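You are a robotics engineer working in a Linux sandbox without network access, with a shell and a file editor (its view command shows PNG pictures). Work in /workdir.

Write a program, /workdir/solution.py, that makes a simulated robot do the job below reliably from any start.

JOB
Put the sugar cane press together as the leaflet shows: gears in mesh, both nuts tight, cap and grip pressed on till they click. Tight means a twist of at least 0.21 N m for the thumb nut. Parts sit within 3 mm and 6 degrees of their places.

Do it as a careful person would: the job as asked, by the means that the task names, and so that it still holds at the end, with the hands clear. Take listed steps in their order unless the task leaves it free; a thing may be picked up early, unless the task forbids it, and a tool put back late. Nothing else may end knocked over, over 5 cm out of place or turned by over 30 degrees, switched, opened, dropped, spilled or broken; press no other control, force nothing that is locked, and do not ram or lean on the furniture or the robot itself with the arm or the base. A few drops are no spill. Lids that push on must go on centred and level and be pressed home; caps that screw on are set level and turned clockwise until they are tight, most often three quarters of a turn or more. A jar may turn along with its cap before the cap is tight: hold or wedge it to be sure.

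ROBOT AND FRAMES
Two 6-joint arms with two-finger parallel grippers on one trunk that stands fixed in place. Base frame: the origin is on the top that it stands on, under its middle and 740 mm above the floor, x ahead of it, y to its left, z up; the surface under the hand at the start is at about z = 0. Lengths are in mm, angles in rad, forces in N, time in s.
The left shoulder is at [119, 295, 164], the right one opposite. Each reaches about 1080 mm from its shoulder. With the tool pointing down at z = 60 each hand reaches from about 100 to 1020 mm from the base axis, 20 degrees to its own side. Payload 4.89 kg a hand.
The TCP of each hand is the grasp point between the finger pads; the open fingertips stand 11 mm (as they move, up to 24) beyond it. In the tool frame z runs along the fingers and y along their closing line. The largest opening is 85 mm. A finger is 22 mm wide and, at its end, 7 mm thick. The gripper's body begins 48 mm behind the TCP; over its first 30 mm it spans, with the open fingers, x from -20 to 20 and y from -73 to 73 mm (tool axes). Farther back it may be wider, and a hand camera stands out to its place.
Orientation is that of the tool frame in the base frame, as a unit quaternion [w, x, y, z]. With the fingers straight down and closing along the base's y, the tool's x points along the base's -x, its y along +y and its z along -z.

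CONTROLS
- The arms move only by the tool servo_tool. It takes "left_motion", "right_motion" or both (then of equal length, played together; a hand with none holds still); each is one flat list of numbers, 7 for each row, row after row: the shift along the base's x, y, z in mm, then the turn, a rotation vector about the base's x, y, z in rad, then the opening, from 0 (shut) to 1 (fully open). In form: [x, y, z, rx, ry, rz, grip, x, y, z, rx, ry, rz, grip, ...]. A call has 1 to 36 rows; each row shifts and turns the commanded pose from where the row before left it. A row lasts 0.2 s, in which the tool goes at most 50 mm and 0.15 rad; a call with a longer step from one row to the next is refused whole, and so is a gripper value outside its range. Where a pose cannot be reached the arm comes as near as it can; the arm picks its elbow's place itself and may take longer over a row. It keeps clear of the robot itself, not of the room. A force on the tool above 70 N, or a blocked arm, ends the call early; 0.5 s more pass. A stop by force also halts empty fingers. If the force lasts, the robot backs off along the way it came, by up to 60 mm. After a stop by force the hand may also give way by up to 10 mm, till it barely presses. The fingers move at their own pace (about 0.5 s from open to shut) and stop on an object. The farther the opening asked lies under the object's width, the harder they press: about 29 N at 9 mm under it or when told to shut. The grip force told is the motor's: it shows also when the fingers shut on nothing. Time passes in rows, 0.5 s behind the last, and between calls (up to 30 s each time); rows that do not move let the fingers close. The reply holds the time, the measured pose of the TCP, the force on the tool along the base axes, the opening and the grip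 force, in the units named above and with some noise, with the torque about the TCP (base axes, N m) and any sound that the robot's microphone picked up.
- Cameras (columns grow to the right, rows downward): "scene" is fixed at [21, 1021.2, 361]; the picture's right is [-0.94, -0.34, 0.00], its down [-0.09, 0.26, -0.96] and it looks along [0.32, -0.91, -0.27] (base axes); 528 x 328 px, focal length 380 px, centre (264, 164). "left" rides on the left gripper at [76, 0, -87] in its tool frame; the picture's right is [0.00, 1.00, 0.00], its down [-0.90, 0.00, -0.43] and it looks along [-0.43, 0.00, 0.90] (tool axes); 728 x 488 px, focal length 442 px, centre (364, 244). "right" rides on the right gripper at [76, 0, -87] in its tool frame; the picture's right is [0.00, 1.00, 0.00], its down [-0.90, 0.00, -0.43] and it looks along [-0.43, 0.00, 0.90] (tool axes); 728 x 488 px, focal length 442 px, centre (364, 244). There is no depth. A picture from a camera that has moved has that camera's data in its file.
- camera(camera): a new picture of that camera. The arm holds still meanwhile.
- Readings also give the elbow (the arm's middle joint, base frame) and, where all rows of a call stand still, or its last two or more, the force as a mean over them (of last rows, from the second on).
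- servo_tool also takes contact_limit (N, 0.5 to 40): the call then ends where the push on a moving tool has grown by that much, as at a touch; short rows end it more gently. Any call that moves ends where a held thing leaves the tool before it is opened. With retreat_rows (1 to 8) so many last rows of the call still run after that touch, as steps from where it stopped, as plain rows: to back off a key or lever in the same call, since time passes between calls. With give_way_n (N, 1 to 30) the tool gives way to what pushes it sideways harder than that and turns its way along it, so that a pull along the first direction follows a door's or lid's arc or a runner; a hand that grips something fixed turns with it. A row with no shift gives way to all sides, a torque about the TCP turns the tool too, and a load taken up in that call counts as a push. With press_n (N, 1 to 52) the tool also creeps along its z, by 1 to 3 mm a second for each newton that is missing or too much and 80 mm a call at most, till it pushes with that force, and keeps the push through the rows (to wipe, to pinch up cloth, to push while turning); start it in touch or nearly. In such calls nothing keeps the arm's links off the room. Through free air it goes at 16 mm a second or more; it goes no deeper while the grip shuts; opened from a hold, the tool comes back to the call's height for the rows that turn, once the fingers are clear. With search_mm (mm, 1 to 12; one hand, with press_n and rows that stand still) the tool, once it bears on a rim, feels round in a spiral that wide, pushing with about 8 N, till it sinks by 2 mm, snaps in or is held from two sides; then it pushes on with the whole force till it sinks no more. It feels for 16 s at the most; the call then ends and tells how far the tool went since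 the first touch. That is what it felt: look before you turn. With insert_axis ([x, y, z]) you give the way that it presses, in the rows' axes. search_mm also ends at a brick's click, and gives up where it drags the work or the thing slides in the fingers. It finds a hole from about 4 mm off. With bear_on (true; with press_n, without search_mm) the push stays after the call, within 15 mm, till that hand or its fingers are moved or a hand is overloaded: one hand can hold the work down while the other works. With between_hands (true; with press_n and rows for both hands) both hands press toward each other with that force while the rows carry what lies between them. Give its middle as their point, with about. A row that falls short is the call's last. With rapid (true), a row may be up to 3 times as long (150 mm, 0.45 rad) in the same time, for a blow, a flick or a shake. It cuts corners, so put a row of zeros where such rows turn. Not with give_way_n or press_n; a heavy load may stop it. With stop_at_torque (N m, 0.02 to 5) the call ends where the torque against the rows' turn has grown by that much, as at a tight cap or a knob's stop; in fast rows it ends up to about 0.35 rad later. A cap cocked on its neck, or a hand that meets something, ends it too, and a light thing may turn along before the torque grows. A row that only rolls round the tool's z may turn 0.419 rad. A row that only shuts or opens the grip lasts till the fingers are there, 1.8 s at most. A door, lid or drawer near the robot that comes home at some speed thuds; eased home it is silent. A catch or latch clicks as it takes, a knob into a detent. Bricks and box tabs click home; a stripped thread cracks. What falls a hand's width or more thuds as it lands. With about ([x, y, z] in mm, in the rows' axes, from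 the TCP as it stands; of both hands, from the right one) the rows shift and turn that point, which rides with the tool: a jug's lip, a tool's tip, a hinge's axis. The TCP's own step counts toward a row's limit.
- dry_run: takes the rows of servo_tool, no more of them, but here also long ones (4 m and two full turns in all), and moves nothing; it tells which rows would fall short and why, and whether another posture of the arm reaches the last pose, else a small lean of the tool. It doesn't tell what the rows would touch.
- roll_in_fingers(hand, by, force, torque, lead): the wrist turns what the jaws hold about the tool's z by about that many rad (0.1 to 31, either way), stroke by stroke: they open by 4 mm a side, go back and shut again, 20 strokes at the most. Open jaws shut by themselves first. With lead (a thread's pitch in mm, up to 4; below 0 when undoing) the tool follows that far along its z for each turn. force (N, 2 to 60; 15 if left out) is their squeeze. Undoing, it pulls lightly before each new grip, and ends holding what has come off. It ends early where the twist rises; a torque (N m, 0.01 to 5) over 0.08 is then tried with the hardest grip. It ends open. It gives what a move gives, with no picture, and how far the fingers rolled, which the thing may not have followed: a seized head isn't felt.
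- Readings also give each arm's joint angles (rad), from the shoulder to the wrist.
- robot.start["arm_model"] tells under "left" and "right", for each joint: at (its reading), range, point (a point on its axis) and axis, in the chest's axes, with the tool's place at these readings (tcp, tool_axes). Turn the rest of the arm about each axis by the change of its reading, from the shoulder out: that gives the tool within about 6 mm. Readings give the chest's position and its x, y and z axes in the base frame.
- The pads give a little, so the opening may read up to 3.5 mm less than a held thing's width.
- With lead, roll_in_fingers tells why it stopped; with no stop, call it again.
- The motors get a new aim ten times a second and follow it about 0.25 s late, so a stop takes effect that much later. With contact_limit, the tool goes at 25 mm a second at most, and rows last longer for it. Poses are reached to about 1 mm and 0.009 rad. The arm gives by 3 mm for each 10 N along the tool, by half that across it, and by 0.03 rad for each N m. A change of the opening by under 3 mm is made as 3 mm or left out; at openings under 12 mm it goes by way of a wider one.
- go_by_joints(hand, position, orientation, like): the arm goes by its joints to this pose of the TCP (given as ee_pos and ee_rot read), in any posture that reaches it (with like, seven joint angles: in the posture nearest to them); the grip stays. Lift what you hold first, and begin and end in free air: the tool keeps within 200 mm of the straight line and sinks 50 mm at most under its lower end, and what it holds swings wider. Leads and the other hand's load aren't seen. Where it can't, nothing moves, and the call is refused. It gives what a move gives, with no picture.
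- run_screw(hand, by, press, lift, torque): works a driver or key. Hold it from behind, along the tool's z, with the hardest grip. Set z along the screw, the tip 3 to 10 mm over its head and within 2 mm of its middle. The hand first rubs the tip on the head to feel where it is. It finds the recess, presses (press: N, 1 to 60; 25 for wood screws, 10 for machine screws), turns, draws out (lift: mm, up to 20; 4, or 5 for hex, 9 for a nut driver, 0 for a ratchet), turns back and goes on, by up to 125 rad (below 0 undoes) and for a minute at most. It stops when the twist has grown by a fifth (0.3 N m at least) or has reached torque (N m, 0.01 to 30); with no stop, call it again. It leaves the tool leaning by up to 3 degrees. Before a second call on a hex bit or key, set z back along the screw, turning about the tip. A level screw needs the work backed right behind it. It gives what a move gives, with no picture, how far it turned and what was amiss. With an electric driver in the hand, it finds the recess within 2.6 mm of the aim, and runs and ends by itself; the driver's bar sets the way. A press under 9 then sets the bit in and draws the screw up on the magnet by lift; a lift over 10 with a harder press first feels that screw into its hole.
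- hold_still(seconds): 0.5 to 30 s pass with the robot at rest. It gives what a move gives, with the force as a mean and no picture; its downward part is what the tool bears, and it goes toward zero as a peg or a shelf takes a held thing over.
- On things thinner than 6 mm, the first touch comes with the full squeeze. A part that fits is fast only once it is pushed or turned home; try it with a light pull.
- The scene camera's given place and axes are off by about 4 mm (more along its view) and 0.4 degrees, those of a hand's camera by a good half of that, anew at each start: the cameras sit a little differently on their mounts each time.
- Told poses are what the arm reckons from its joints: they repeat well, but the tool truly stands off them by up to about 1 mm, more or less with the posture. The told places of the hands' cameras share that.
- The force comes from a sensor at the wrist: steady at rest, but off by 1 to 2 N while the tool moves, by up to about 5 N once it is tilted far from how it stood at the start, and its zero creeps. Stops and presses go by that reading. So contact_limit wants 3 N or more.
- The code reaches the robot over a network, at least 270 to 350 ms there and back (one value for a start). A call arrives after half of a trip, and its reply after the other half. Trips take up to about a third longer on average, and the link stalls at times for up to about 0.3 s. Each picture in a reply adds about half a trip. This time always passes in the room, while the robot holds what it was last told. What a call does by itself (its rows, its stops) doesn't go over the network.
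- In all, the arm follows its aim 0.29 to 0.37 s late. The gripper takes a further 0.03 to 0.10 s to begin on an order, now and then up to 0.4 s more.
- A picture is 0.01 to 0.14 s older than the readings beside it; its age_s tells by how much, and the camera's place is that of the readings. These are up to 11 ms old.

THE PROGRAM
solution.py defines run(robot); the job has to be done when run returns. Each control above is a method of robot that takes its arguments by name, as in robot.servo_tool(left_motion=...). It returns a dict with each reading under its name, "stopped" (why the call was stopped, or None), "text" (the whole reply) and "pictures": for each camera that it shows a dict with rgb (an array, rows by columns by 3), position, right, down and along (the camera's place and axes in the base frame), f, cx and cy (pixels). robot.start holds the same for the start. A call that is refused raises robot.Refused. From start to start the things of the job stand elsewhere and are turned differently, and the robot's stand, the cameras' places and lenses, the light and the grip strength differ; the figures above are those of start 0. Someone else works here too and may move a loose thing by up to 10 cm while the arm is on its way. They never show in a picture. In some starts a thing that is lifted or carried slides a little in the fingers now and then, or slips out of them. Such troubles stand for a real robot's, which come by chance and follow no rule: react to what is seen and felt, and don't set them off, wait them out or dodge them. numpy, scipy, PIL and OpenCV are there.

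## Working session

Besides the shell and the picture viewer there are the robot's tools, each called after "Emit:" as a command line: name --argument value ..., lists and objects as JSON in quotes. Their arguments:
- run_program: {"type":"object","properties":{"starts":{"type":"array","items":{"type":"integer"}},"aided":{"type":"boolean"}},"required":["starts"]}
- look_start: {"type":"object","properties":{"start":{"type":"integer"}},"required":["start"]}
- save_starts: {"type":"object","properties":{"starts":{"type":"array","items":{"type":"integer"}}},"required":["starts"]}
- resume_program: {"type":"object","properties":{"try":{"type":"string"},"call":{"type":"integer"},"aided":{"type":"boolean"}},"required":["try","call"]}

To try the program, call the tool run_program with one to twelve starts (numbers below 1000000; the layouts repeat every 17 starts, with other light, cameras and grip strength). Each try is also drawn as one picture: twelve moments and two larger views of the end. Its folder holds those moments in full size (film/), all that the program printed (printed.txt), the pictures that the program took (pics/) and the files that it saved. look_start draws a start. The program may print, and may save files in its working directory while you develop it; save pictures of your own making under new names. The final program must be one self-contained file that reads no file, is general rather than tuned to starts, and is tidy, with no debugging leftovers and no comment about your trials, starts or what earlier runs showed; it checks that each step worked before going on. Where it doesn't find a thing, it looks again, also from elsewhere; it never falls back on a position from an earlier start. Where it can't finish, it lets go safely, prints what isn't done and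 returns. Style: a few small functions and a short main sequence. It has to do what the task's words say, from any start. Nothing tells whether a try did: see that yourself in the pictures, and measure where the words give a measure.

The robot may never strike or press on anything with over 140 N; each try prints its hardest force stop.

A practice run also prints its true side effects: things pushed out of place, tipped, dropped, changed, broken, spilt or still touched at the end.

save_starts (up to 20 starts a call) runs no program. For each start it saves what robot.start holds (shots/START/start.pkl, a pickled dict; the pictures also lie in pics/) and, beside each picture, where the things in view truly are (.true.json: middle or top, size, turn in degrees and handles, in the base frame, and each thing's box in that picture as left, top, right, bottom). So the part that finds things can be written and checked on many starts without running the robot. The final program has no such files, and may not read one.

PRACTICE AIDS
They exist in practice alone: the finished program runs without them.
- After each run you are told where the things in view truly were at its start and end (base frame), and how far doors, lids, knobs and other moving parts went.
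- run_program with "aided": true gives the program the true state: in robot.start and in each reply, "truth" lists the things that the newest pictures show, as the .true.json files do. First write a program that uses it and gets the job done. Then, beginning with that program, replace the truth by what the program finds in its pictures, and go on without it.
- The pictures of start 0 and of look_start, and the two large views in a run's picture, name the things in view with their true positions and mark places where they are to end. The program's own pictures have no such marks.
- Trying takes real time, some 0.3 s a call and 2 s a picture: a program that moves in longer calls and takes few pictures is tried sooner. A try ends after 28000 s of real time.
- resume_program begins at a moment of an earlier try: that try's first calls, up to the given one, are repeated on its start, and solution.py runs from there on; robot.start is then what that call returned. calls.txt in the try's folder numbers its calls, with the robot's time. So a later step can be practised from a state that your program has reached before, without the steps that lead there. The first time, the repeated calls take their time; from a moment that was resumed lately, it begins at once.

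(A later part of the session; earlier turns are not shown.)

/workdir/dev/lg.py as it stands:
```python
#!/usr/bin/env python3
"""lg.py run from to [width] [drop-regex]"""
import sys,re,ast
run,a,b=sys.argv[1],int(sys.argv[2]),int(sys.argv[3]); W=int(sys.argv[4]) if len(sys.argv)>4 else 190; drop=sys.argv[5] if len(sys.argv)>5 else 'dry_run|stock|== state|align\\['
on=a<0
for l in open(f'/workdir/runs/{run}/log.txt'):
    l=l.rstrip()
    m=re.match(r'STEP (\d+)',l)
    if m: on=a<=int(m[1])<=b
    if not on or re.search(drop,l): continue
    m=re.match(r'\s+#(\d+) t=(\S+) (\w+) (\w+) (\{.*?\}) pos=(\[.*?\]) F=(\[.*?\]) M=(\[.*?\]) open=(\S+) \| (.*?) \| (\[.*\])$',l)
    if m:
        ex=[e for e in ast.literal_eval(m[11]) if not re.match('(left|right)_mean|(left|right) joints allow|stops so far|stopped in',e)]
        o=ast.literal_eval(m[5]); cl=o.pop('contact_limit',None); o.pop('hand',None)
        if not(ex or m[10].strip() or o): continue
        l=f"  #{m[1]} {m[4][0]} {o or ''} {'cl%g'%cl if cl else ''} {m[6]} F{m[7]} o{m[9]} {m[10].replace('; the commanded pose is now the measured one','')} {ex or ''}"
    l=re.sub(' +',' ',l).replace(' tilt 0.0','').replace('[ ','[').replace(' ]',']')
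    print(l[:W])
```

```bash
cd /workdir; sed -i "s/stops so far|stopped in'/stops so far|stopped in|hardest press'/" dev/lg.py; dev/lg.py 019_start1 6 9 210; dev/lg.py 019_start1 17 18 250 "stock|== state|align\[" | head -32
```

```text
STEP 6 plate 0
 #209 plan right plate mid [549.35 -393.49 5.] yaw 97.9 from [490.07 0.05 23.43 0. -0. 1.21] room [30. 30. 135.14] to [379.38 -49.38 142.55] [0. 0. -0.98] room [21.39 30. 79.44]
 #215 locate[pick] plate mid [548.89 -393.41 6.08] yaw 97.9 moved [-0.47 0.07 1.08] clear 0.70 true [550.0, -395.0, 5.0] yaw -82.0 tilt 0
 #223 r [468.8, -150.3, 220.0] F[0.1, -0.6, 0.1] o0.0 stopped in row 20 (right hand): the held thing left the tool 
TROUBLE plate: the plate has slipped out of the fingers
 #260 plan right plate mid [519.26 -216.08 5.] yaw 65.8 from [502.5 0.42 23.43 0. 0. -1.] room [30. 28.82 91.03] to [379.38 -49.38 142.55] [0. 0. -0.98] room [21.39 30. 79.44]
 #266 locate[pick] plate mid [521.3 -213.44 4.33] yaw 65.8 moved [2.04 2.64 -0.67] clear 0.39 true [519.0, -218.0, 12.0] yaw 66.0 tilt 164
 still 0.27 sunk 0.43 by -2.0 shifted 0.50 [3.19 -0.01 -5.] [0. -1.2 0.]
 entered (0, 0, 0) 7.4
 #279 r cl7 [380.5, -49.1, 160.9] F[1.3, -0.2, -1.7] o50.8 touch 
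 above seat [1.17 0.52 20.41]
 #280 r {'press_n': 10, 'search_mm': 3} [379.9, -45.1, 150.1] F[0.9, 0.7, -2.2] o50.5 stopped in row 1 (right hand): it sank and bears again, or is held from two sides ['the right tool went since the first touc
 #281 r cl7 [379.8, -45.1, 150.0] F[0.6, 0.4, -2.2] o50.5 touch 
 above seat [0.72 4.46 9.51]
 #282 r {'press_n': 10, 'search_mm': 3} [379.7, -45.2, 149.9] F[1.2, 0.7, -1.9] o50.8 stopped in row 1 (right hand): it sank and bears again, or is held from two sides ['the right tool went since the first touc
 #283 r cl7 [379.7, -45.2, 149.8] F[0.8, 0.2, -2.2] o50.8 touch 
 above seat [0.8 4.48 9.32]
 #284 r {'press_n': 10, 'search_mm': 3} [379.5, -45.6, 149.3] F[0.0, 0.5, -1.8] o50.5 stopped in row 1 (right hand): it sank and bears again, or is held from two sides ['the right tool went since the first touc
TROUBLE plate: the plate does not go down to its seat
 #286 r cl4 [521.4, -213.0, 26.4] F[0.2, -0.4, -2.2] o50.0 touch 
 #325 plan right plate mid [521.54 -216.79 5.] yaw 66.5 from [504.3 0.41 23.43 0. 0. -1.02] room [30. 26.57 91.87] to [379.38 -49.38 142.55] [0. 0. -0.98] room [21.39 30. 79.44]
 #331 locate[pick] plate mid [521.46 -217.37 4.49] yaw 66.5 moved [-0.09 -0.59 -0.51] clear 0.73 true [521.0, -218.0, 5.0] yaw 67.0 tilt 180
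 still 0.62 sunk 0.62 by 0.0 shifted 0.62 [0.34 0. -0.07] [-0. -0.05 0.]
 entered (0, 0, 0) 7.7
 above seat [-0.16 0.27 -0.84]
 #346 locate[install] plate mid [379.36 -49.41 123.81] yaw 89.9 moved [-0.01 -0.03 -0.31] clear 0.72 true [379.0, -50.0, 124.0] yaw 90.0 tilt 180
STEP 7 bushing -48.0
 #347 plan right bushing mid [325.2 -247.95 7.] yaw 0.0 from [316.12 0.58 27.75 0. -0. 1.45] room [30. 26.02 36.31] to [379.58 -1.38 146.88] [0. 0. -0.64] room [5.64 27.44 91.52]
 #353 locate[pick] bushing mid [324.7 -248.67 7.55] yaw 0.0 moved [-0.5 -0.72 0.55] clear 0.70 true [325.0, -249.0, 7.0] yaw -119.0 tilt 0
 still 0.57 sunk 0.61 by -0.8 shifted 0.61 [-0.64 -0. 0.13] [0. -0.42 -0.]
 entered (0, 0, 0) 8.3
 #366 r cl7 [379.5, -1.0, 152.1] F[-0.1, -0.5, 1.1] o28.1 touch 
 above seat [-0.17 -0.03 6.03]
 #369 locate[install] bushing mid [379.71 -1.18 126.88] yaw 149.8 moved [0.13 0.2 0.76] clear 0.72 true [380.0, -2.0, 126.0] yaw 30.0 tilt 0
STEP 8 bushing 0.0
 plan: none ['bushing mid [154.82 -337.07 7.] yaw 0.0']
 #382 plan right bushing mid [154.82 -337.07 7.] yaw 0.0 from [306.81 0.6 27.07 -0.61 -0.35 -0.27] room [30. 27.7 51.94] to [556.14 -400. 27.07] [-0.71 0. -0.12] room [30. 30. 86.18]
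 #387 r [164.6, -331.2, 63.3] F[-0.4, 1.1, 3.1] o44.0 ["right hand out of reach, approached as far as the arm can=row 2 (row 2: the arm would meet the robot's body; short by 0.0 mm and 0.122 rad)"]
 #388 locate[pick] bushing mid [155.21 -336.7 8.4] yaw 0.0 moved [0.39 0.37 1.4] clear 0.81 true [155.0, -338.0, 7.0] yaw -147.0 tilt 0
 #389 r [164.6, -331.2, 63.3] F[-0.4, 1.1, 3.1] o44.0 ["right hand out of reach, approached as far as the arm can=row 1 (row 1: the arm would meet the robot's body; short by 0.0 mm and 0.14 rad)"]
 #390 r cl8 [164.6, -331.2, 63.3] F[-0.6, 1.1, 3.1] o44.0 ["right hand out of reach, approached as far as the arm can=row 1 (row 1: the arm would meet the robot's body; short by 3.0 mm and 0.14 rad)"]
 #391 r cl8 [164.6, -331.2, 63.3] F[-0.5, 1.0, 3.0] o44.0 ["right hand out of reach, approached as far as the arm can=row 1 (row 1: the arm would meet the robot's body; short by 3.0 mm and 0.14 rad)"]
 #392 r cl8 [164.6, -331.2, 63.3] F[-0.8, 0.9, 3.2] o44.0 ["right hand out of reach, approached as far as the arm can=row 1 (row 1: the arm would meet the robot's body; short by 3.0 mm and 0.14 rad)"]
 #393 r cl8 [164.6, -331.2, 63.3] F[-0.4, 1.3, 3.3] o44.0 ["right hand out of reach, approached as far as the arm can=row 1 (row 1: the arm would meet the robot's body; short by 3.0 mm and 0.14 rad)"]
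 #394 r cl8 [164.6, -331.2, 63.3] F[-0.4, 1.1, 3.1] o44.0 ["right hand out of reach, approached as far as the arm can=row 1 (row 1: the arm would meet the robot's body; short by 3.0 mm and 0.14 rad)"]
 #395 r cl8 [164.6, -331.2, 63.3] F[-0.6, 1.0, 3.2] o44.0 ["right hand out of reach, approached as far as the arm can=row 1 (row 1: the arm would meet the robot's body; short by 3.0 mm and 0.14 rad)"]
 #396 r cl8 [164.6, -331.2, 63.3] F[-0.6, 1.2, 3.0] o44.0 ["right hand out of reach, approached as far as the arm can=row 1 (row 1: the arm would meet the robot's body; short by 3.0 mm and 0.14 rad)"]
TROUBLE bushing: the fingers missed the bushing
 plan: none ['bushing mid [154.88 -337.3 7.] yaw 0.0']
 #434 plan right bushing mid [457.6 -261.7 12.07] yaw -25.1 tilt 66.5 from [528.38 0.19 28.57 -0.45 0.21 0.33] room [30. 30. 88.87] to [224.92 26.21 25.01] [0.3 0.51 -0.14] room [30. 30. 68.56]
 #440 locate[pick] bushing mid [458.02 -262.7 12.69] yaw -26.6 tilt 66.5 moved [0.42 -1. 0.62] clear 0.65 true [457.0, -263.0, 12.0] yaw 141.0 tilt 67
 still 0.69 sunk 0.70 by 0.4 shifted 0.73 [-0.09 -0. 0.6] [0. -0.26 0.]
 #447 r cl4 [225.0, 26.2, 25.9] F[0.5, -1.6, -1.8] o28.4 touch 
 #450 plan right bushing mid [230. 35. 7.] yaw 60.0 from [485.72 1.21 27.75 0. 0. -0.11] room [30. 30. 71.84] to [379.38 -49.38 146.88] [0. 0. -0.2] room [5.64 21.09 83.76]
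 #456 locate[pick] bushing mid [229.68 34.86 7.74] yaw 60.0 moved [-0.32 -0.14 0.74] clear 0.70 true [230.0, 35.0, 7.0] yaw -132.0 tilt 0
 still 0.57 sunk 0.60 by -0.4 shifted 0.61 [-0.83 -0. 0.93] [-0. -0.21 -0.]
 entered (0, 0, 0) 7.7
 #470 r cl7 [380.2, -48.8, 152.0] F[0.4, -0.1, 1.0] o28.1 touch 
 above seat [0.17 0.05 6.02]
 #473 locate[install] bushing mid [379.53 -49.18 126.82] yaw 44.8 moved [0.16 0.2 0.7] clear 0.72 true [380.0, -50.0, 126.0] yaw -149.0 tilt 0
STEP 9 bushing 48.0
 plan: none ['bushing mid [154.88 -337.3 7.] yaw 0.0']
 #486 plan right bushing mid [154.88 -337.3 7.] yaw 0.0 from [306.73 0.6 27.07 -0.61 -0.35 -0.27] room [30. 27.7 52.05] to [556.14 -400. 27.07] [-0.71 0. -0.12] room [30. 30. 86.18]
 #492 r [164.4, -331.6, 63.8] F[-0.3, 1.2, 2.8] o44.0 ["right hand out of reach, approached as far as the arm can=row 2 (row 2: the arm would meet the robot's body; short by 0.0 mm and 0.122 rad)"]
 #493 locate[pick] bushing mid [155.2 -336.47 6.54] yaw 0.0 moved [0.32 0.82 -0.46] clear 0.74 true [155.0, -338.0, 7.0] yaw -147.0 tilt 0
 #494 r [164.4, -331.6, 63.8] F[-0.1, 1.3, 3.3] o44.0 ["right hand out of reach, approached as far as the arm can=row 1 (row 1: the arm would meet the robot's body; short by 0.0 mm and 0.14 rad)"]
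 #495 r cl8 [164.4, -331.6, 63.8] F[0.0, 1.5, 2.8] o44.0 ["right hand out of reach, approached as far as the arm can=row 1 (row 1: the arm would meet the robot's body; short by 3.0 mm and 0.14 rad)"]
 #496 r cl8 [164.4, -331.6, 63.8] F[0.0, 1.4, 2.8] o44.0 ["right hand out of reach, approached as far as the arm can=row 1 (row 1: the arm would meet the robot's body; short by 3.0 mm and 0.14 rad)"]
 #497 r cl8 [164.4, -331.6, 63.8] F[-0.1, 1.5, 3.0] o44.0 ["right hand out of reach, approached as far as the arm can=row 1 (row 1: the arm would meet the robot's body; short by 3.0 mm and 0.14 rad)"]
 #498 r cl8 [164.4, -331.6, 63.8] F[0.0, 1.8, 2.9] o44.0 ["right hand out of reach, approached as far as the arm can=row 1 (row 1: the arm would meet the robot's body; short by 3.0 mm and 0.14 rad)"]
 #499 r cl8 [164.4, -331.6, 63.8] F[-0.2, 1.5, 2.9] o44.0 ["right hand out of reach, approached as far as the arm can=row 1 (row 1: the arm would meet the robot's body; short by 3.0 mm and 0.14 rad)"]
 #500 r cl8 [164.4, -331.6, 63.8] F[-0.3, 1.3, 3.3] o44.0 ["right hand out of reach, approached as far as the arm can=row 1 (row 1: the arm would meet the robot's body; short by 3.0 mm and 0.14 rad)"]
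 #501 r cl8 [164.4, -331.6, 63.8] F[0.0, 1.3, 3.0] o44.0 ["right hand out of reach, approached as far as the arm can=row 1 (row 1: the arm would meet the robot's body; short by 3.0 mm and 0.14 rad)"]
TROUBLE bushing: the fingers missed the bushing
 plan: none ['bushing mid [154.92 -337.18 7.] yaw 0.0']
 #551 plan right bushing mid [154.92 -337.18 7.] yaw 0.0 from [306.83 0.6 27.07 -0.61 -0.35 -0.27] room [30. 27.7 51.96] to [556.14 -400. 27.07] [-0.71 0. -0.12] room [30. 30. 86.18]
 #561 locate[pick] bushing mid [155.64 -337.27 6.93] yaw 0.0 moved [0.73 -0.09 -0.07] clear 0.81 true [155.0, -338.0, 7.0] yaw -147.0 tilt 0
 still 0.64 sunk 0.67 by -2.0 shifted 0.79 [0.57 0. 0.57] [-0. -0.99 0.]
 #568 r cl4 [556.8, -400.2, 26.9] F[-0.4, 1.3, 2.3] o28.9 touch 
 #571 plan right bushing mid [545. -400. 7.] yaw -30.0 from [485.41 0.04 27.75 0. -0. 0.02] room [30. 30. 138.] to [379.17 -97.38 146.88] [0. 0. -0.81] room [5.64 27.44 91.52]
 #577 locate[pick] bushing mid [544.39 -400.08 7.6] yaw -30.0 moved [-0.61 -0.08 0.6] clear 0.72 true [544.0, -401.0, 7.0] yaw -177.0 tilt 0
 still 0.58 sunk 0.58 by -0.4 shifted 0.59 [-0.33 0. 0.22] [-0. -0.2 -0.]
 entered (0, 0, 0) 7.8
 #594 r cl7 [379.9, -97.0, 152.2] F[0.5, 0.3, 1.4] o28.1 touch 
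 above seat [0.49 -0.12 5.98]
 #597 locate[install] bushing mid [379.75 -97.03 126.77] yaw 59.8 moved [0.57 0.35 0.64] clear 0.73 true [380.0, -98.0, 126.0] yaw -89.0 tilt 0
STEP 17 crank 0
 plan: none ['crank mid [200.71 -195.78 19.75] yaw 29.4']
 #825 plan right crank mid [200.71 -195.78 19.75] yaw 29.4 from [291.17 0.96 28.29 -0.23 -0.13 -0.03] room [30. 30. 112.46] to [213.54 111.49 28.29] [-0.13 -0.22 -0.] room [30. 30. 100.05]
 #831 locate[pick] crank mid [199.86 -196.19 19.49] yaw 29.4 moved [-0.86 -0.41 -0.26] clear 0.76 true [201.0, -196.0, 20.0] yaw 30.0 tilt 0
 still 0.73 sunk 0.73 by 0.4 shifted 0.73 [-0.51 -0. 0.8] [0. 0.79 -0.]
 #839 r cl4 [213.7, 111.1, 28.3] F[1.4, 1.0, -1.0] o27.5 touch 
 #843 plan left crank mid [230. 140. 19.75] yaw 60.0 from [346.87 -1.12 26.25 0. 0. -1.77] room [30. 30. 106.83] to [380.06 -64.58 171.98] [-0. -0. 0.82] room [13.07 30. 110.69]
 #849 locate[see_mate] drive roller mid [380.66 -50.17 97.42] yaw 89.9 moved [0.66 0.14 -0.28] clear 0.53 true [380.0, -50.0, 99.0] yaw -151.0 tilt 0
 #855 locate[pick] crank mid [230.87 138.73 17.97] yaw 60.5 moved [0.87 -1.27 -1.78] clear 0.73 true [230.0, 140.0, 20.0] yaw 61.0 tilt 0
 still 0.64 sunk 0.65 by -0.8 shifted 0.65 [0.34 -0. -1.] [0. 0.05 0.]
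 entered (0, 0, 0) 8.1
 #866 l cl7 [380.2, -63.9, 171.7] F[0.0, 0.5, -1.7] o27.5 touch 
 above seat [-0.43 -0.31 0.53]
 #869 locate[install] crank mid [380.74 -101.08 166.64] yaw -90.1 moved [0.28 0.08 1.16] clear 0.68 true [381.0, -102.0, 168.0] yaw -90.0 tilt 1
STEP 18 cap 0
 plan: none ['cap mid [464.75 28.4 8.] yaw 0.0']
 #870 plan left cap mid [464.75 28.4 8.] yaw 0.0 from [612.99 -0.69 28.8 -0.26 0. 2.68] room [30. 29.9 58.71] to [542.89 -396.35 28.8] [0.13 -0.22 0.16] room [30. 30. 70.41]
 #876 locate[pick] cap mid [464.16 28.1 6.42] yaw 0.0 moved [-0.59 -0.3 -1.58] clear 0.70 true [464.0, 28.0, 8.0] yaw -166.0 tilt 0
 still 0.23 sunk 0.68 by -2.0 shifted 0.71 [-1.56 -0. -1.06] [0. -2.21 0.]
 #883 l cl4 [543.0, -395.9, 26.8] F[0.0, 0.7, 1.8] o20.8 touch 
 #886 l [542.6, -396.2, 197.2] F[0.0, 0.0, 0.3] o36.7 ['left hand out of reach, approached as far as the arm can=row 4 (row 4: the arm would meet the other arm; short by 29.0 mm and 0.0 rad)']
TROUBLE cap: the left hand did not get where it was sent (out of reach)
 #888 l [542.6, -396.2, 197.1] F[-0.1, 0.2, 0.1] o85.3 ['left hand out of reach, approached as far as the arm can=row 1 (row 1: the arm would meet the other arm; short by 40.0 mm and 0.0 rad)']
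TROUBLE cap: the left hand did not get where it was sent (out of reach)
 #890 l [542.6, -396.2, 197.1] F[0.0, 0.1, 0.1] o85.3 ['left hand out of reach, approached as far as the arm can=row 1 (row 1: the arm would meet the other arm; short by 40.0 mm and 0.0 rad)']
TROUBLE cap: the left hand did not get where it was sent (out of reach)
 #892 l [542.6, -396.2, 197.1] F[-0.1, -0.1, 0.0] o85.3 ['left hand out of reach, approached as far as the arm can=row 1 (row 1: the arm would meet the other arm; short by 40.0 mm and 0.0 rad)']
TROUBLE cap: the left hand did not get where it was sent (out of reach)
 #894 l [542.5, -396.2, 197.1] F[0.1, 0.1, 0.1] o85.3 ['left hand out of reach, approached as far as the arm can=row 1 (row 1: the arm would meet the other arm; short by 40.0 mm and 0.0 rad)']
TROUBLE cap: the left hand did not get where it was sent (out of reach)
 #896 l [542.6, -396.2, 197.1] F[0.1, 0.2, 0.1] o85.3 ['left hand out of reach, approached as far as the arm can=row 1 (row 1: the arm would meet the other arm; short by 40.0 mm and 0.0 rad)']
TROUBLE cap: the left hand did not get where it was sent (out of reach)
```

```bash
cd /workdir; grep "stock" runs/019_start2/log.txt | head -24 | cut -c10-70 | tr -s ' ' | paste - - ; dev/lg.py 019_start2 4 4 210 ; grep "stock.*\(spacer\|rack\)" runs/019_start2/log.txt | tr -s ' ' | cut -c7-80; echo; dev/lg.py 019_start6 17 19 230 | head -40
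```

```text
plate mid [ 566.27 -296.34 5. ] yaw 90.0 tilt 0.0	holder mid [500.39 320.57 10. ] yaw 89.8 tilt 0.0
rack mid [339.16 361.07 8.5 ] yaw -84.1 tilt 0.0	pan mid [ 429.23 -351.4 7.25] yaw -112.8 tilt 0.0
crank mid [ 101.18 -150.55 19.75] yaw -59.8 tilt 0.0	side roller mid [175.78 62.79 58. ] yaw 0.0 tilt 0.0
drive roller mid [141.37 143.89 67. ] yaw 0.0 tilt 0.0	side roller mid [681.13 388.04 58. ] yaw 0.0 tilt 0.0
gear mid [558.25 77.4 7. ] yaw 4.9 tilt 0.0	gear mid [495.08 -50.09 7. ] yaw -10.5 tilt 0.0
gear mid [233.89 208.65 7. ] yaw -10.1 tilt 0.0	washer mid [330.5 445.64 18. ] yaw 0.0 tilt 0.0
washer mid [335.7 395.95 18. ] yaw 0.0 tilt 0.0	grip mid [ 210.31 -409.29 12.47] yaw -143.3 tilt 90.0
bushing mid [ 285.08 -114.34 7. ] yaw 0.0 tilt 0.0	bushing mid [289.92 7.76 7. ] yaw 0.0 tilt 0.0
bushing mid [484.04 43.04 7. ] yaw 0.0 tilt 0.0	cap mid [ 253.66 -170.53 8. ] yaw 0.0 tilt 0.0
nut mid [218.62 -89.07 7. ] yaw 0.0 tilt 0.0	nut mid [150.97 286.19 7. ] yaw 0.0 tilt 0.0
plate mid [ 566.44 -296.32 5. ] yaw 90.0 tilt 0.0	holder mid [500.19 320.54 10. ] yaw 89.8 tilt 0.0
rack mid [339.15 361.04 8.5 ] yaw -84.1 tilt 0.0	crank mid [ 101.58 -150.6 19.75] yaw -59.7 tilt 0.0
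STEP 4 spacer -118.0
TROUBLE spacer: no spacer was found
 #183 plan left spacer mid [348.26 276.56 52.5] yaw 0.0 from [321.98 -0.46 94.33 0. 0. -0.03] room [30. 30. 136.45] to [380.47 118.63 116.76] [0. -0. 0.34] room [13.04 13.05 74.86]
 #189 locate[pick] spacer mid [346.66 276.09 52.77] yaw 0.0 moved [-1.6 -0.47 0.27] clear 0.53 true [348.0, 276.0, 52.0] yaw -84.0 tilt 0
 #194 l [346.6, 276.2, 266.1] F[-0.1, 0.2, -0.5] o0.0 stopped in row 5 (left hand): the held thing left the tool 
TROUBLE spacer: the spacer has slipped out of the fingers
 plan: none []
 #230 plan right spacer mid [139.29 -652.85 9.97] yaw -0.4 tilt 90.0 from [313.58 -0.84 29.07 -0.5 0. 1.91] room [30. 30. 138.] to [239.55 111.54 53.16] [-0.43 -0.75 -0.02] room [30. 30. 79.27]
 #236 locate[pick] spacer mid [136.86 -656.48 11.4] yaw -6.8 tilt 90.0 moved [-2.43 -3.63 1.43] clear 0.21 true [362.0, 325.0, 18.0] yaw -20.0 tilt 90
TROUBLE spacer: the spacer is not where it was
 plan: none []
 plan: none ['spacer mid [363.98 326.8 9.97] yaw 69.9 tilt 90.0', 'spacer mid [783.7 -681.86 9.97] yaw -44.9 tilt 90.0']
TROUBLE spacer: there is no room to take the spacer
 plan: none []
 #309 plan right spacer mid [138.07 -652.77 9.97] yaw -0.6 tilt 90.0 from [312.99 -0.85 29.07 -0.5 0.01 1.91] room [30. 30. 138.] to [239.55 111.54 53.16] [-0.43 -0.75 -0.02] room [30. 30. 79.27]
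 #315 locate[pick] spacer mid [136.62 -655.97 11.39] yaw -7.5 tilt 90.0 moved [-1.45 -3.2 1.42] clear 0.23 true [362.0, 325.0, 18.0] yaw -20.0 tilt 90
TROUBLE spacer: the spacer is not where it was
 plan: none []
 plan: none ['spacer mid [364.37 326.38 9.97] yaw -109.9 tilt 90.0']
TROUBLE spacer: there is no room to take the spacer
 plan: none []
 plan: none ['spacer mid [364.18 326.07 9.97] yaw 70.0 tilt 90.0']
TROUBLE spacer: there is no room to take the spacer
Traceback (most recent call last):
 File "solution.py", line 1320, in run
 do(bench,step)
 ~~^^^^^^^^^^^^
 File "solution.py", line 1214, in do
 raise Trouble(f"the {step.kind} could not be put in its place")
<run_path>.Trouble: the spacer could not be put in its place
 rack mid [339.16 361.07 8.5 ] yaw -84.1 tilt 0.0
 rack mid [339.15 361.04 8.5 ] yaw -84.1 tilt 0.0
 spacer mid [348.26 276.56 52.5 ] yaw 0.0 tilt 0.0
 rack mid [338.98 361.89 8.5 ] yaw -84.1 tilt 0.0
 spacer mid [364.02 325.2 9.97] yaw -109.7 tilt 90.0
 spacer mid [ 139.29 -652.85 9.97] yaw -0.4 tilt 90.0
 rack mid [339.1 361.66 8.5 ] yaw -84.0 tilt 0.0
 spacer mid [363.98 326.8 9.97] yaw 69.9 tilt 90.0
 spacer mid [ 783.7 -681.86 9.97] yaw -44.9 tilt 90.0
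 rack mid [338.96 361.77 8.5 ] yaw -84.1 tilt 0.0
 spacer mid [363.54 325.77 9.97] yaw -110.1 tilt 90.0
 spacer mid [ 138.07 -652.77 9.97] yaw -0.6 tilt 90.0
 rack mid [338.99 361.67 8.5 ] yaw -84.0 tilt 0.0
 spacer mid [364.37 326.38 9.97] yaw -109.9 tilt 90.0
 rack mid [339.02 361.71 8.5 ] yaw -84.1 tilt 0.0
 spacer mid [364.18 326.07 9.97] yaw 70.0 tilt 90.0

STEP 17 crank 0
 #581 plan right crank mid [268.91 -61.03 19.75] yaw 20.0 from [387.52 1.11 26.25 0. 0. 0.4] room [6.02 21.2 80.45] to [379.92 -64.35 173.06] [0. -0. 2.12] room [13.44 30. 110.36]
 #587 locate[see_mate] drive roller mid [380.33 -50.04 99.74] yaw -90.3 moved [-0.93 0.03 0.64] clear 0.57 true [380.0, -50.0, 99.0] yaw 31.0 tilt 0
 #593 locate[pick] crank mid [268.7 -60.55 20.09] yaw 20.0 moved [-0.2 0.48 0.34] clear 0.73 true [270.0, -60.0, 20.0] yaw 20.0 tilt 0
 #601 r [379.7, -64.8, 216.1] F[0.0, -0.9, 0.0] o0.0 stopped in row 20 (right hand): the held thing left the tool 
TROUBLE crank: the crank has slipped out of the fingers
 #638 plan right crank mid [240.35 37.8 19.75] yaw -172.6 from [510.81 1.13 26.25 0. 0. 0.74] room [30. 18.77 42.22] to [379.92 -64.35 173.06] [-0. 0. -1.02] room [13.44 30. 109.73]
 #644 locate[see_mate] drive roller mid [379.6 -50.53 100.25] yaw -107.5 moved [-0.73 -0.49 0.5] clear 0.58 true [380.0, -50.0, 99.0] yaw 11.0 tilt 0
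 #650 locate[pick] crank mid [239.41 37.55 20.29] yaw -172.5 moved [-0.94 -0.25 0.54] clear 0.77 true [239.0, 38.0, 20.0] yaw -173.0 tilt 0
 still 0.74 sunk 0.74 by 0.0 shifted 0.74 [0.02 0. 0.65] [-0. -0.35 0.]
 #658 r cl4 [379.6, -65.0, 183.8] F[0.1, -0.6, -1.7] o27.6 touch 
 entered (0, 0, 0) 2.2
 still 0.74 sunk 0.74 by 0.0 shifted 0.74 [0.22 -0. 0.87] [0. -0.82 0.]
 #668 r cl4 [383.4, -64.4, 184.0] F[0.3, -0.3, -1.9] o27.6 touch 
 entered (0.3, 0, 0) 2.0
 still 0.72 sunk 0.72 by 0.0 shifted 0.70 [0.45 0. 0.42] [0. -0.67 -0.]
 entered (-0.3, 0, 0) 7.9
 #682 r cl7 [379.8, -64.4, 174.7] F[-0.3, -0.7, -1.9] o27.6 touch 
 above seat [0.18 0.54 1.23]
 #685 locate[install] crank mid [379.36 -100.93 169.11] yaw -89.9 moved [-0.32 0.6 2.55] clear 0.78 true [380.0, -102.0, 168.0] yaw -90.0 tilt 1
STEP 18 cap 0
 #687 plan left cap mid [476.8 -29.12 8.] yaw 0.0 from [612.73 -0.82 27.3 -0. -0. 2.02] room [30. 12.59 30.92] to [380.7 -50.48 184.81] [0. -0. 0.05] room [13.86 30. 120.57]
 #693 locate[see_mate] drive roller mid [380.99 -50.1 99.09] yaw -89.1 moved [1.39 0.43 -1.16] clear 0.60 true [380.0, -50.0, 99.0] yaw 28.0 tilt 0
 #699 locate[pick] cap mid [477.65 -28.75 8.87] yaw 0.0 moved [0.84 0.37 0.87] clear 0.81
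 still 0.52 sunk 0.71 by -1.6 shifted 0.73 [-0.84 -0. -0.18] [0. 0.48 0.]
 #715 l cl4 [381.5, -50.3, 192.5] F[-0.4, 1.4, -0.6] o20.7 touch 
 entered (0, 0, 0) 1.9
 #716 l cl7 [381.3, -50.4, 192.1] F[-0.8, 1.4, -0.4] o20.7 touch 
 #717 l {'press_n': 15} [381.4, -50.6, 185.2] F[-2.4, 3.6, 16.8] o20.7 ['heard=snap']
 above seat [0.22 -0.39 2.26]
 #718 l {'press_n': 25} [381.6, -51.0, 183.4] F[-1.6, 2.0, 22.0] o20.7 
 above seat [0.44 -0.85 0.46]
 #719 l {'press_n': 35} [381.6, -51.1, 181.7] F[-3.3, 4.6, 34.6] o20.7 
 above seat [0.47 -1.02 -1.24]
 CLICK False
 #722 locate[install] cap mid [380.29 -49.63 167.36] yaw 105.0 moved [-0.7 0.47 1.85] clear 0.64
STEP 19 grip 105.0
 plan: none []
 plan: none ['grip mid [247.24 -132.65 12.47] yaw -15.9 tilt 90.0']
TROUBLE grip: there is no room to take the grip
```

```bash
cd /workdir; dev/lg.py 019_start3 1 1 200 | head -12; dev/lg.py 019_start3 6 6 230; dev/lg.py 019_start3 9 9 190 | head -24;  dev/lg.py 019_start3 12 13 230;  dev/lg.py 019_start3 17 17 230 | head -14
```

```text
STEP 1 side roller -48
 #81 plan left side roller mid [268.82 171.7 58.] yaw 0.0 from [324.43 -0.87 111.51 0. -0. 0.08] room [30. 30. 138.] to [380.17 -102.33 143.64] [0. -0. -0.02] room [30. 30. 116.43]
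 #87 locate[pick] side roller mid [268.43 172.12 59.02] yaw 30.6 moved [-0.4 0.42 1.02] clear 0.38 true [269.0, 172.0, 58.0] yaw -29.0 tilt 0
 #91 l [268.3, 171.4, 271.9] F[0.3, -0.3, -0.7] o0.0 stopped in row 4 (left hand): the held thing left the tool 
TROUBLE side roller: the side roller has slipped out of the fingers
 #128 plan left side roller mid [270.17 170.78 58.] yaw 0.0 from [326. -0.87 111.51 0. -0. 0.08] room [30. 30. 138.] to [380.17 -102.33 143.64] [0. -0. -0.02] room [30. 30. 116.43]
 #134 locate[pick] side roller mid [269.7 171.23 58.53] yaw -32.3 moved [-0.47 0.45 0.53] clear 0.38 true [270.0, 171.0, 58.0] yaw -31.0 tilt 0
 still 0.42 sunk 0.42 by 0.4 shifted 0.44 [-0.55 0. -0.51] [-0. -1.43 -0.]
 entered (0, 0, 0) 7.4
 #144 l cl7 [379.9, -102.4, 144.3] F[-0.9, -1.1, -2.1] o13.7 touch 
 above seat [-0.1 -0.28 0.11]
 #147 locate[install] side roller mid [380.07 -102.84 89.87] yaw -48.1 moved [-0.09 -0.51 -0.26] clear 0.45 true [380.0, -102.0, 90.0] yaw -45.0 tilt 0
STEP 6 plate 0
 #245 l [379.9, -267.3, 424.4] F[0.1, -0.3, 0.0] o35.9 ['left hand out of reach, approached as far as the arm can=row 6 (row 6: joint 3 at its end (1 is at the shoulder); short by 5.0 mm and 0.0 rad)']
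TROUBLE plate: the left hand did not get where it was sent (out of reach)
 #281 plan right plate mid [539.83 -435.52 5.] yaw 79.6 from [480.18 -0.03 23.43 -0. -0. 1.44] room [30. 30. 98.48] to [380.08 -149.78 141.56] [0. 0. -1.19] room [20.46 29.92 78.45]
 #287 locate[pick] plate mid [544.13 -438.23 4.19] yaw 79.5 moved [4.3 -2.71 -0.81] clear 0.20 true [486.0, -459.0, 5.0] yaw -100.0 tilt 0
TROUBLE plate: the plate is not where it was
 #324 plan right plate mid [486.04 -457.81 5.] yaw 79.5 from [427.81 -0.09 23.43 -0. -0. 1.35] room [30. 30. 138.] to [380.08 -149.78 141.56] [0. 0. -1.19] room [20.46 29.92 78.45]
 #330 locate[pick] plate mid [485.2 -457.48 5.03] yaw 79.5 moved [-0.85 0.33 0.03] clear 0.70 true [486.0, -459.0, 5.0] yaw -100.0 tilt 0
 still 0.54 sunk 0.57 by 0.4 shifted 0.59 [-1.47 -0. 2.07] [0. -0.4 0.]
 #349 r cl4 [380.2, -149.5, 164.2] F[1.2, -0.1, -2.4] o50.0 touch 
 entered (0, 0, 0) 6.7
 #350 r cl7 [379.8, -150.1, 143.3] F[0.4, 0.6, -2.3] o50.0 touch 
 above seat [-0.24 -0.87 0.4]
 #353 locate[install] plate mid [381.03 -150.09 123.15] yaw -90.2 moved [0.95 -0.31 0.02] clear 0.75 true [380.0, -149.0, 124.0] yaw 90.0 tilt 0
STEP 9 bushing 48.0
 plan: none ['bushing mid [443.11 -153.68 7.] yaw 0.0']
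 #409 plan right bushing mid [443.11 -153.68 7.] yaw 0.0 from [558.63 0.43 28.57 -0.48 0.13 -2.75] room [8.17 23.12 70.25] to [477.39 -397.96 28.57] [0.48 -0.13 -0.01] room [30. 30. 58.04]
 #416 locate[pick] bushing mid [442.79 -152.49 7.34] yaw 0.0 moved [-0.32 1.19 0.34] clear 0.73 true [443.0, -154.0, 7.0] yaw -56.0 tilt 0
 still 0.59 sunk 0.64 by 0.4 shifted 0.67 [-0.87 0. 1.81] [-0. -0.35 -0.]
 #426 r cl4 [477.0, -397.9, 29.0] F[-1.2, 1.2, 0.3] o28.1 touch 
 #429 plan right bushing mid [485. -400. 7.] yaw 180.0 from [425.57 0.05 27.75 0. -0. -0.01] room [30. 30. 103.38] to [379.95 -197.78 145.88] [0. 0. -1.05] room [5.64 26.67 90.38]
 #435 locate[pick] bushing mid [484.14 -399.41 6.53] yaw 180.0 moved [-0.86 0.59 -0.47] clear 0.72 true [485.0, -400.0, 7.0] yaw 122.0 tilt 0
 still 0.49 sunk 0.59 by -1.2 shifted 0.60 [-0.85 0. -0.01] [-0. -0.09 -0.]
 entered (0, 0, 0) 7.2
 #450 r cl7 [380.0, -198.4, 152.4] F[0.3, 0.8, 1.8] o28.1 touch 
 above seat [-0.01 -0.06 8.3]
 #451 r {'press_n': 10, 'search_mm': 3} [377.7, -199.6, 152.9] F[1.8, 1.8, 0.4] o28.1 stopped in row 1 (right hand): it sank and bears again, or is held from two sides ['the right tool went 
 #452 r cl7 [378.1, -199.5, 152.6] F[0.8, 0.7, 1.3] o28.1 touch 
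 above seat [-1.42 -1.3 8.5]
 #453 r {'press_n': 10, 'search_mm': 3} [376.8, -201.8, 152.7] F[7.1, 4.0, 8.4] o28.1 ['the right tool went since the first touch=[-1.3, -2.3, 0.2]']
 #454 r cl7 [376.7, -201.8, 152.9] F[3.2, 2.3, 0.7] o27.8 touch 
 above seat [-3.26 -3.39 8.8]
 #455 r {'press_n': 10, 'search_mm': 3} [380.4, -202.1, 152.4] F[-1.3, 2.0, 7.1] o27.8 ['the right tool went since the first touch=[5.1, -0.2, -0.8]']
TROUBLE bushing: the bushing does not go down to its seat
 #458 r cl4 [483.2, -398.9, 23.7] F[0.2, 0.4, 1.1] o27.8 touch 
 #497 plan right bushing mid [486.93 -399.65 7.] yaw 0.0 from [427.52 0.05 27.75 0. -0. -0.01] room [30. 30. 104.18] to [379.95 -197.78 145.88] [0. 0. -1.05] room [5.64 26.67 90.38]
 #503 locate[pick] bushing mid [486.14 -399.35 6.1] yaw 0.0 moved [-0.79 0.31 -0.9] clear 0.72 true [487.0, -400.0, 7.0] yaw 120.0 tilt 0
 still 0.37 sunk 0.58 by -1.6 shifted 0.60 [-1.13 0. -0.12] [-0. -0.38 0.]
STEP 12 nut -118.0
 plan: none ['nut mid [286.21 -277.15 7.] yaw 0.0', 'nut mid [180.72 -312.39 7.] yaw 0.0']
 #693 l [380.3, -267.8, 422.3] F[-1.1, -1.3, -0.6] o38.9 ['left hand out of reach, approached as far as the arm can=row 6 (row 6: joint 3 at its end (1 is at the shoulder); short by 8.0 mm and 0.0 rad)']
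TROUBLE nut: the left hand did not get where it was sent (out of reach)
 plan: none ['nut mid [286.13 -277.2 7.] yaw 0.0', 'nut mid [180.57 -312.34 7.] yaw 0.0']
 #729 plan right nut mid [180.57 -312.34 7.] yaw 0.0 from [282.93 0.52 28.64 -0.48 -0.13 -0.2] room [30. 30. 55.06] to [492.66 -402.05 28.64] [-0.48 0.13 -0.01] room [30. 30. 71.64]
 #735 locate[pick] nut mid [180.21 -312.64 6.26] yaw 0.0 moved [-0.36 -0.31 -0.74] clear 0.70
 still 0.67 sunk 0.67 by 0.0 shifted 0.68 [1.6 -0. -1.87] [0. 0.07 0.]
 #748 r cl4 [493.1, -402.4, 27.3] F[2.8, 0.9, 1.1] o27.8 touch 
 #751 plan right nut mid [485. -400. 7.] yaw -30.0 from [425.57 0.05 26.87 0. -0. -0.01] room [30. 30. 103.17] to [380.39 -31.78 157.] [0. 0. 0.09] room [16.15 30. 115.38]
 #757 locate[pick] nut mid [484.64 -400.12 6.43] yaw -30.0 moved [-0.36 -0.12 -0.57] clear 0.64
 #764 r [484.7, -399.5, 197.9] F[-0.8, 0.8, -0.5] o0.0 stopped in row 5 (right hand): the held thing left the tool 
TROUBLE nut: the nut has slipped out of the fingers
 #801 plan right nut mid [534.76 -343.52 7.] yaw 0.0 from [481. 0.16 26.87 0. 0. -0.12] room [30. 30. 82.79] to [380.39 -31.78 157.] [0. 0. 0.09] room [16.15 30. 115.38]
 #807 locate[pick] nut mid [533.67 -341.7 5.54] yaw 0.0 moved [-1.1 1.82 -1.46] clear 0.43
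 still 0.40 sunk 0.51 by 2.0 shifted 0.56 [-1.46 -0. 3.52] [0. 4.4 -0.]
 #823 r cl4 [380.4, -31.2, 170.0] F[-0.1, 0.6, 0.9] o27.8 touch 
 entered (0, 0, 0) 5.4
 #824 r {'by': 31, 'torque': 0.3, 'lead': 2.0} [380.6, -30.9, 168.8] F[-0.5, 1.0, 0.5] o0.0 the grip shut on nothing ['fingers rolled=2.618', 'strokes=2']
 above seat [0.02 0.57 9.41]
 #827 locate[install] nut mid [380.19 -33.11 134.85] yaw 29.8 moved [-0.2 -1.32 -2.28] clear 0.65
STEP 13 nut 118.0
 plan: none ['nut mid [286.24 -277.09 7.] yaw 0.0']
 #828 plan right nut mid [286.24 -277.09 7.] yaw 0.0 from [301.76 1. 28.64 0.25 -0.43 -1.55] room [23.23 19.88 65.81] to [491.87 -403.97 28.64] [-0.43 0.25 0.16] room [30. 30. 90.64]
 #834 locate[pick] nut mid [286.79 -277.05 6.26] yaw 0.0 moved [0.55 0.04 -0.74] clear 0.68
 still 0.22 sunk 0.23 by 1.2 shifted 0.20 [-3.31 0. 4.37] [0. -1.92 -0.]
TROUBLE nut: the nut has slipped
 #840 r [491.7, -404.0, 46.6] F[1.4, 0.9, -0.5] o0.0 stopped in row 1 (right hand): the held thing left the tool 
TROUBLE nut: the nut has slipped out of the fingers
 #877 plan right nut mid [482.71 -404.07 7.] yaw 0.0 from [423.11 0.04 26.87 0. -0. -0.02] room [30. 30. 105.22] to [379.77 -267.78 157.] [0. -0. 0.06] room [16.03 30. 115.38]
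 #883 locate[pick] nut mid [482.26 -404.25 5.98] yaw 0.0 moved [-0.45 -0.18 -1.02] clear 0.65
 still 0.54 sunk 0.64 by -0.8 shifted 0.65 [-1.02 -0. 0.3] [-0. -0.77 0.]
 entered (0, 0, 0) 7.1
 #897 r {'by': 31, 'torque': 0.3, 'lead': 2.0} [380.1, -267.9, 160.8] F[0.0, 1.1, 0.0] o41.4 ['fingers rolled=18.326', 'strokes=7']
 above seat [0.39 -0.09 4.25]
 #898 r {'by': 31, 'torque': 0.3, 'lead': 2.0} [379.9, -267.9, 157.4] F[0.1, 0.6, 0.2] o41.4 ['fingers rolled=15.708', 'strokes=6']
 above seat [0.19 -0.09 0.85]
 #899 r {'by': 31, 'torque': 0.3, 'lead': 2.0} [380.0, -268.2, 156.6] F[0.5, 1.6, -0.7] o41.4 the twist at the wrist rose to the torque asked for ['fingers rolled=4.817', 'strokes=4']
 above seat [0.3 -0.53 0.05]
 #902 locate[install] nut mid [379.18 -268.02 137.32] yaw 14.8 moved [-0.59 -0.24 0.19] clear 0.70
STEP 17 crank 0
 plan: none ['crank mid [180.43 -563.04 19.75] yaw 60.0']
 #1025 plan right crank mid [180.43 -563.04 19.75] yaw 60.0 from [288.99 -1.44 28.57 0.25 0.43 0.15] room [30. 30. 138.] to [252.44 133.86 28.57] [-0.25 -0.43 -0.03] room [30. 30. 138.]
 #1031 locate[pick] crank mid [179.47 -563.28 20.16] yaw 59.9 moved [-0.96 -0.24 0.41] clear 0.67 true [180.0, -563.0, 20.0] yaw 60.0 tilt 0
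 #1035 r [169.6, -610.7, 270.0] F[-0.1, 1.0, -2.5] o0.0 stopped in row 7 (right hand): the held thing left the tool ['heard=thud']
TROUBLE crank: the crank has slipped out of the fingers
TROUBLE crank: no crank was found
 plan: none ['crank mid [78.47 -645.53 19.75] yaw 17.9']
 #1108 plan right crank mid [78.47 -645.53 19.75] yaw 17.9 from [309.55 -2.04 28.57 0.48 0.15 0.3] room [30. 30. 138.] to [252.44 118.86 28.57] [-0.25 -0.43 -0.04] room [30. 30. 132.1]
 #1114 locate[pick] crank mid [75.31 -643.82 21.64] yaw 16.0 moved [-3.16 1.7 1.89] clear 0.27 true [82.0, -659.0, 14.0] yaw 16.0 tilt 90
TROUBLE crank: the crank is not where it was
TROUBLE crank: no crank was found
TROUBLE crank: no crank was found
TROUBLE crank: no crank was found
```

```bash
cd /workdir; dev/lg.py 019_start5 3 3 200 | head -4; dev/lg.py 019_start5 8 8 230 | head -9;  dev/lg.py 019_start7 12 12 230 | head -6; echo; for k in pan roller spacer plate bushing washer nut gear crank; do echo -n "$k install: "; grep -h "locate\[install\].*$k mid" runs/019*/log.txt | sed 's/.*clear \([0-9.]*\).*/\1/' | sort | tr '\n' ' '; echo; echo -n "$k pick: "; grep -h "locate\[pick\].*$k mid" runs/019*/log.txt | sed 's/.*clear \([0-9.]*\).*/\1/' | sort | tr '\n' ' '; echo; done; for s in 0 1 2 3 4 5 6 7; do awk '/^STEP/{k=$2 $3} /entered/{n[k]++} END{for(i in n) if(n[i]>1) printf "%s:%d ", i, n[i]; print ""}' runs/019_start$s/log.txt; done
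```

```text
STEP 3 side roller 48
 plan: none ['side roller mid [267.39 274.33 58.] yaw 0.0']
 #125 plan left side roller mid [267.39 274.33 58.] yaw 0.0 from [310.54 -0.49 110.95 -0.26 0. -0.04] room [30. 30. 138.] to [233.7 107.86 110.95] [-0.22 0.13 -0.13] room [30. 30. 128.34]
 #131 locate[pick] side roller mid [267.29 274.5 58.99] yaw -26.6 moved [-0.1 0.17 0.99] clear 0.50 true [268.0, 274.0, 58.0] yaw -87.0 tilt 0
STEP 8 bushing 0.0
 plan: none ['bushing mid [306.09 38.47 7.] yaw 0.0', 'bushing mid [447.64 -71.34 7.] yaw 0.0']
 #312 plan left bushing mid [306.09 38.47 7.] yaw 0.0 from [344.48 -1.17 28.57 0.43 -0.25 -0.21] room [21.39 30. 80.98] to [443.94 -393.18 28.57] [-0.25 -0.43 1.2] room [30. 30. 51.96]
 #318 locate[pick] bushing mid [305.2 39.09 8.44] yaw 0.0 moved [-0.89 0.62 1.44] clear 0.71 true [306.0, 38.0, 7.0] yaw -99.0 tilt 0
 still 0.80 sunk 0.80 by 0.0 shifted 0.81 [-0.79 -0. 1.52] [-0. -0.08 -0.]
 #325 l cl4 [444.2, -393.1, 31.0] F[-0.5, 1.1, 0.5] o28.4 touch 
 #328 l [443.2, -391.2, 344.7] F[1.9, 1.2, -12.2] o44.0 ['left hand out of reach, approached as far as the arm can=row 8 (row 8: joint 3 at its end (1 is at the shoulder); short by 40.0 mm and 0.0 rad)']
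TROUBLE bushing: the left hand did not get where it was sent (out of reach)
 #330 l [443.6, -390.9, 353.5] F[-0.5, 3.8, -3.6] o85.3 ['left hand out of reach, approached as far as the arm can=row 1 (row 1: joint 3 at its end (1 is at the shoulder); short by 18.0 mm and 0.0 rad)']
STEP 12 nut -118.0
 plan: none ['nut mid [238.09 214.2 7.] yaw 0.0', 'nut mid [432.61 46.41 7.] yaw 0.0']
 #397 plan left nut mid [238.09 214.2 7.] yaw 0.0 from [329.53 -0.74 28.37 -0.25 0.07 -0.06] room [30. 30. 104.31] to [517.9 -147.9 28.37] [-0.18 0.18 0.07] room [30. 30. 76.78]
 #403 locate[pick] nut mid [238.32 214.46 9.07] yaw 0.0 moved [0.22 0.26 2.07] clear 0.73
 still 0.64 sunk 0.64 by -0.4 shifted 0.65 [-0.52 -0. 0.46] [-0. -1.09 0.]
 #411 l cl4 [518.3, -147.0, 30.1] F[0.8, -1.1, 1.5] o27.5 touch 

pan install: 0.62 0.73 0.76 0.78 0.79 0.80 0.80 0.81 
pan pick: 0.55 0.60 0.61 0.61 0.62 0.62 0.63 0.64 0.67 0.69 
roller install: 0.42 0.43 0.44 0.45 0.45 0.45 0.46 0.48 0.49 0.50 0.50 0.52 0.52 0.53 0.55 0.56 0.61 0.64 0.64 0.65 0.67 0.67 0.69 
roller pick: 0.12 0.38 0.38 0.38 0.39 0.39 0.39 0.40 0.40 0.40 0.40 0.40 0.40 0.40 0.41 0.41 0.41 0.41 0.42 0.42 0.43 0.43 0.43 0.43 0.43 0.44 0.44 0.45 0.46 0.46 0.46 0.47 0.47 0.48 0.49 0.50 0.52 
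spacer install: 0.52 0.59 0.59 0.59 0.61 0.64 0.66 0.66 0.69 0.69 0.70 0.71 
spacer pick: 0.21 0.23 0.50 0.53 0.53 0.57 0.57 0.58 0.58 0.59 0.60 0.61 0.61 0.61 0.63 
plate install: 0.71 0.72 0.73 0.73 0.75 
plate pick: 0.20 0.39 0.70 0.70 0.71 0.73 0.73 0.73 
bushing install: 0.72 0.72 0.73 0.73 0.73 0.74 0.74 0.74 0.74 0.75 0.75 0.75 0.76 
bushing pick: 0.65 0.68 0.68 0.70 0.70 0.71 0.72 0.72 0.72 0.72 0.72 0.72 0.72 0.73 0.73 0.74 0.74 0.74 0.75 0.75 0.79 0.81 0.81 
washer install: 0.69 0.73 0.75 0.76 0.76 0.78 0.78 0.78 
washer pick: 0.69 0.74 0.75 0.76 0.77 0.78 0.79 0.80 
nut install: 0.65 0.65 0.66 0.67 0.68 0.70 
nut pick: 0.43 0.62 0.64 0.65 0.66 0.68 0.68 0.70 0.70 0.70 0.70 0.73 
gear install: 0.59 0.60 0.60 0.60 0.60 0.61 0.62 0.62 0.65 
gear pick: 0.46 0.48 0.50 0.53 0.53 0.54 0.54 0.55 0.55 0.55 0.56 0.56 0.57 
crank install: 0.68 0.78 
crank pick: 0.27 0.67 0.73 0.73 0.76 0.77 

6plate:2 

9bushing:4 


17crank:3 
9bushing:3 11washer:3 
```

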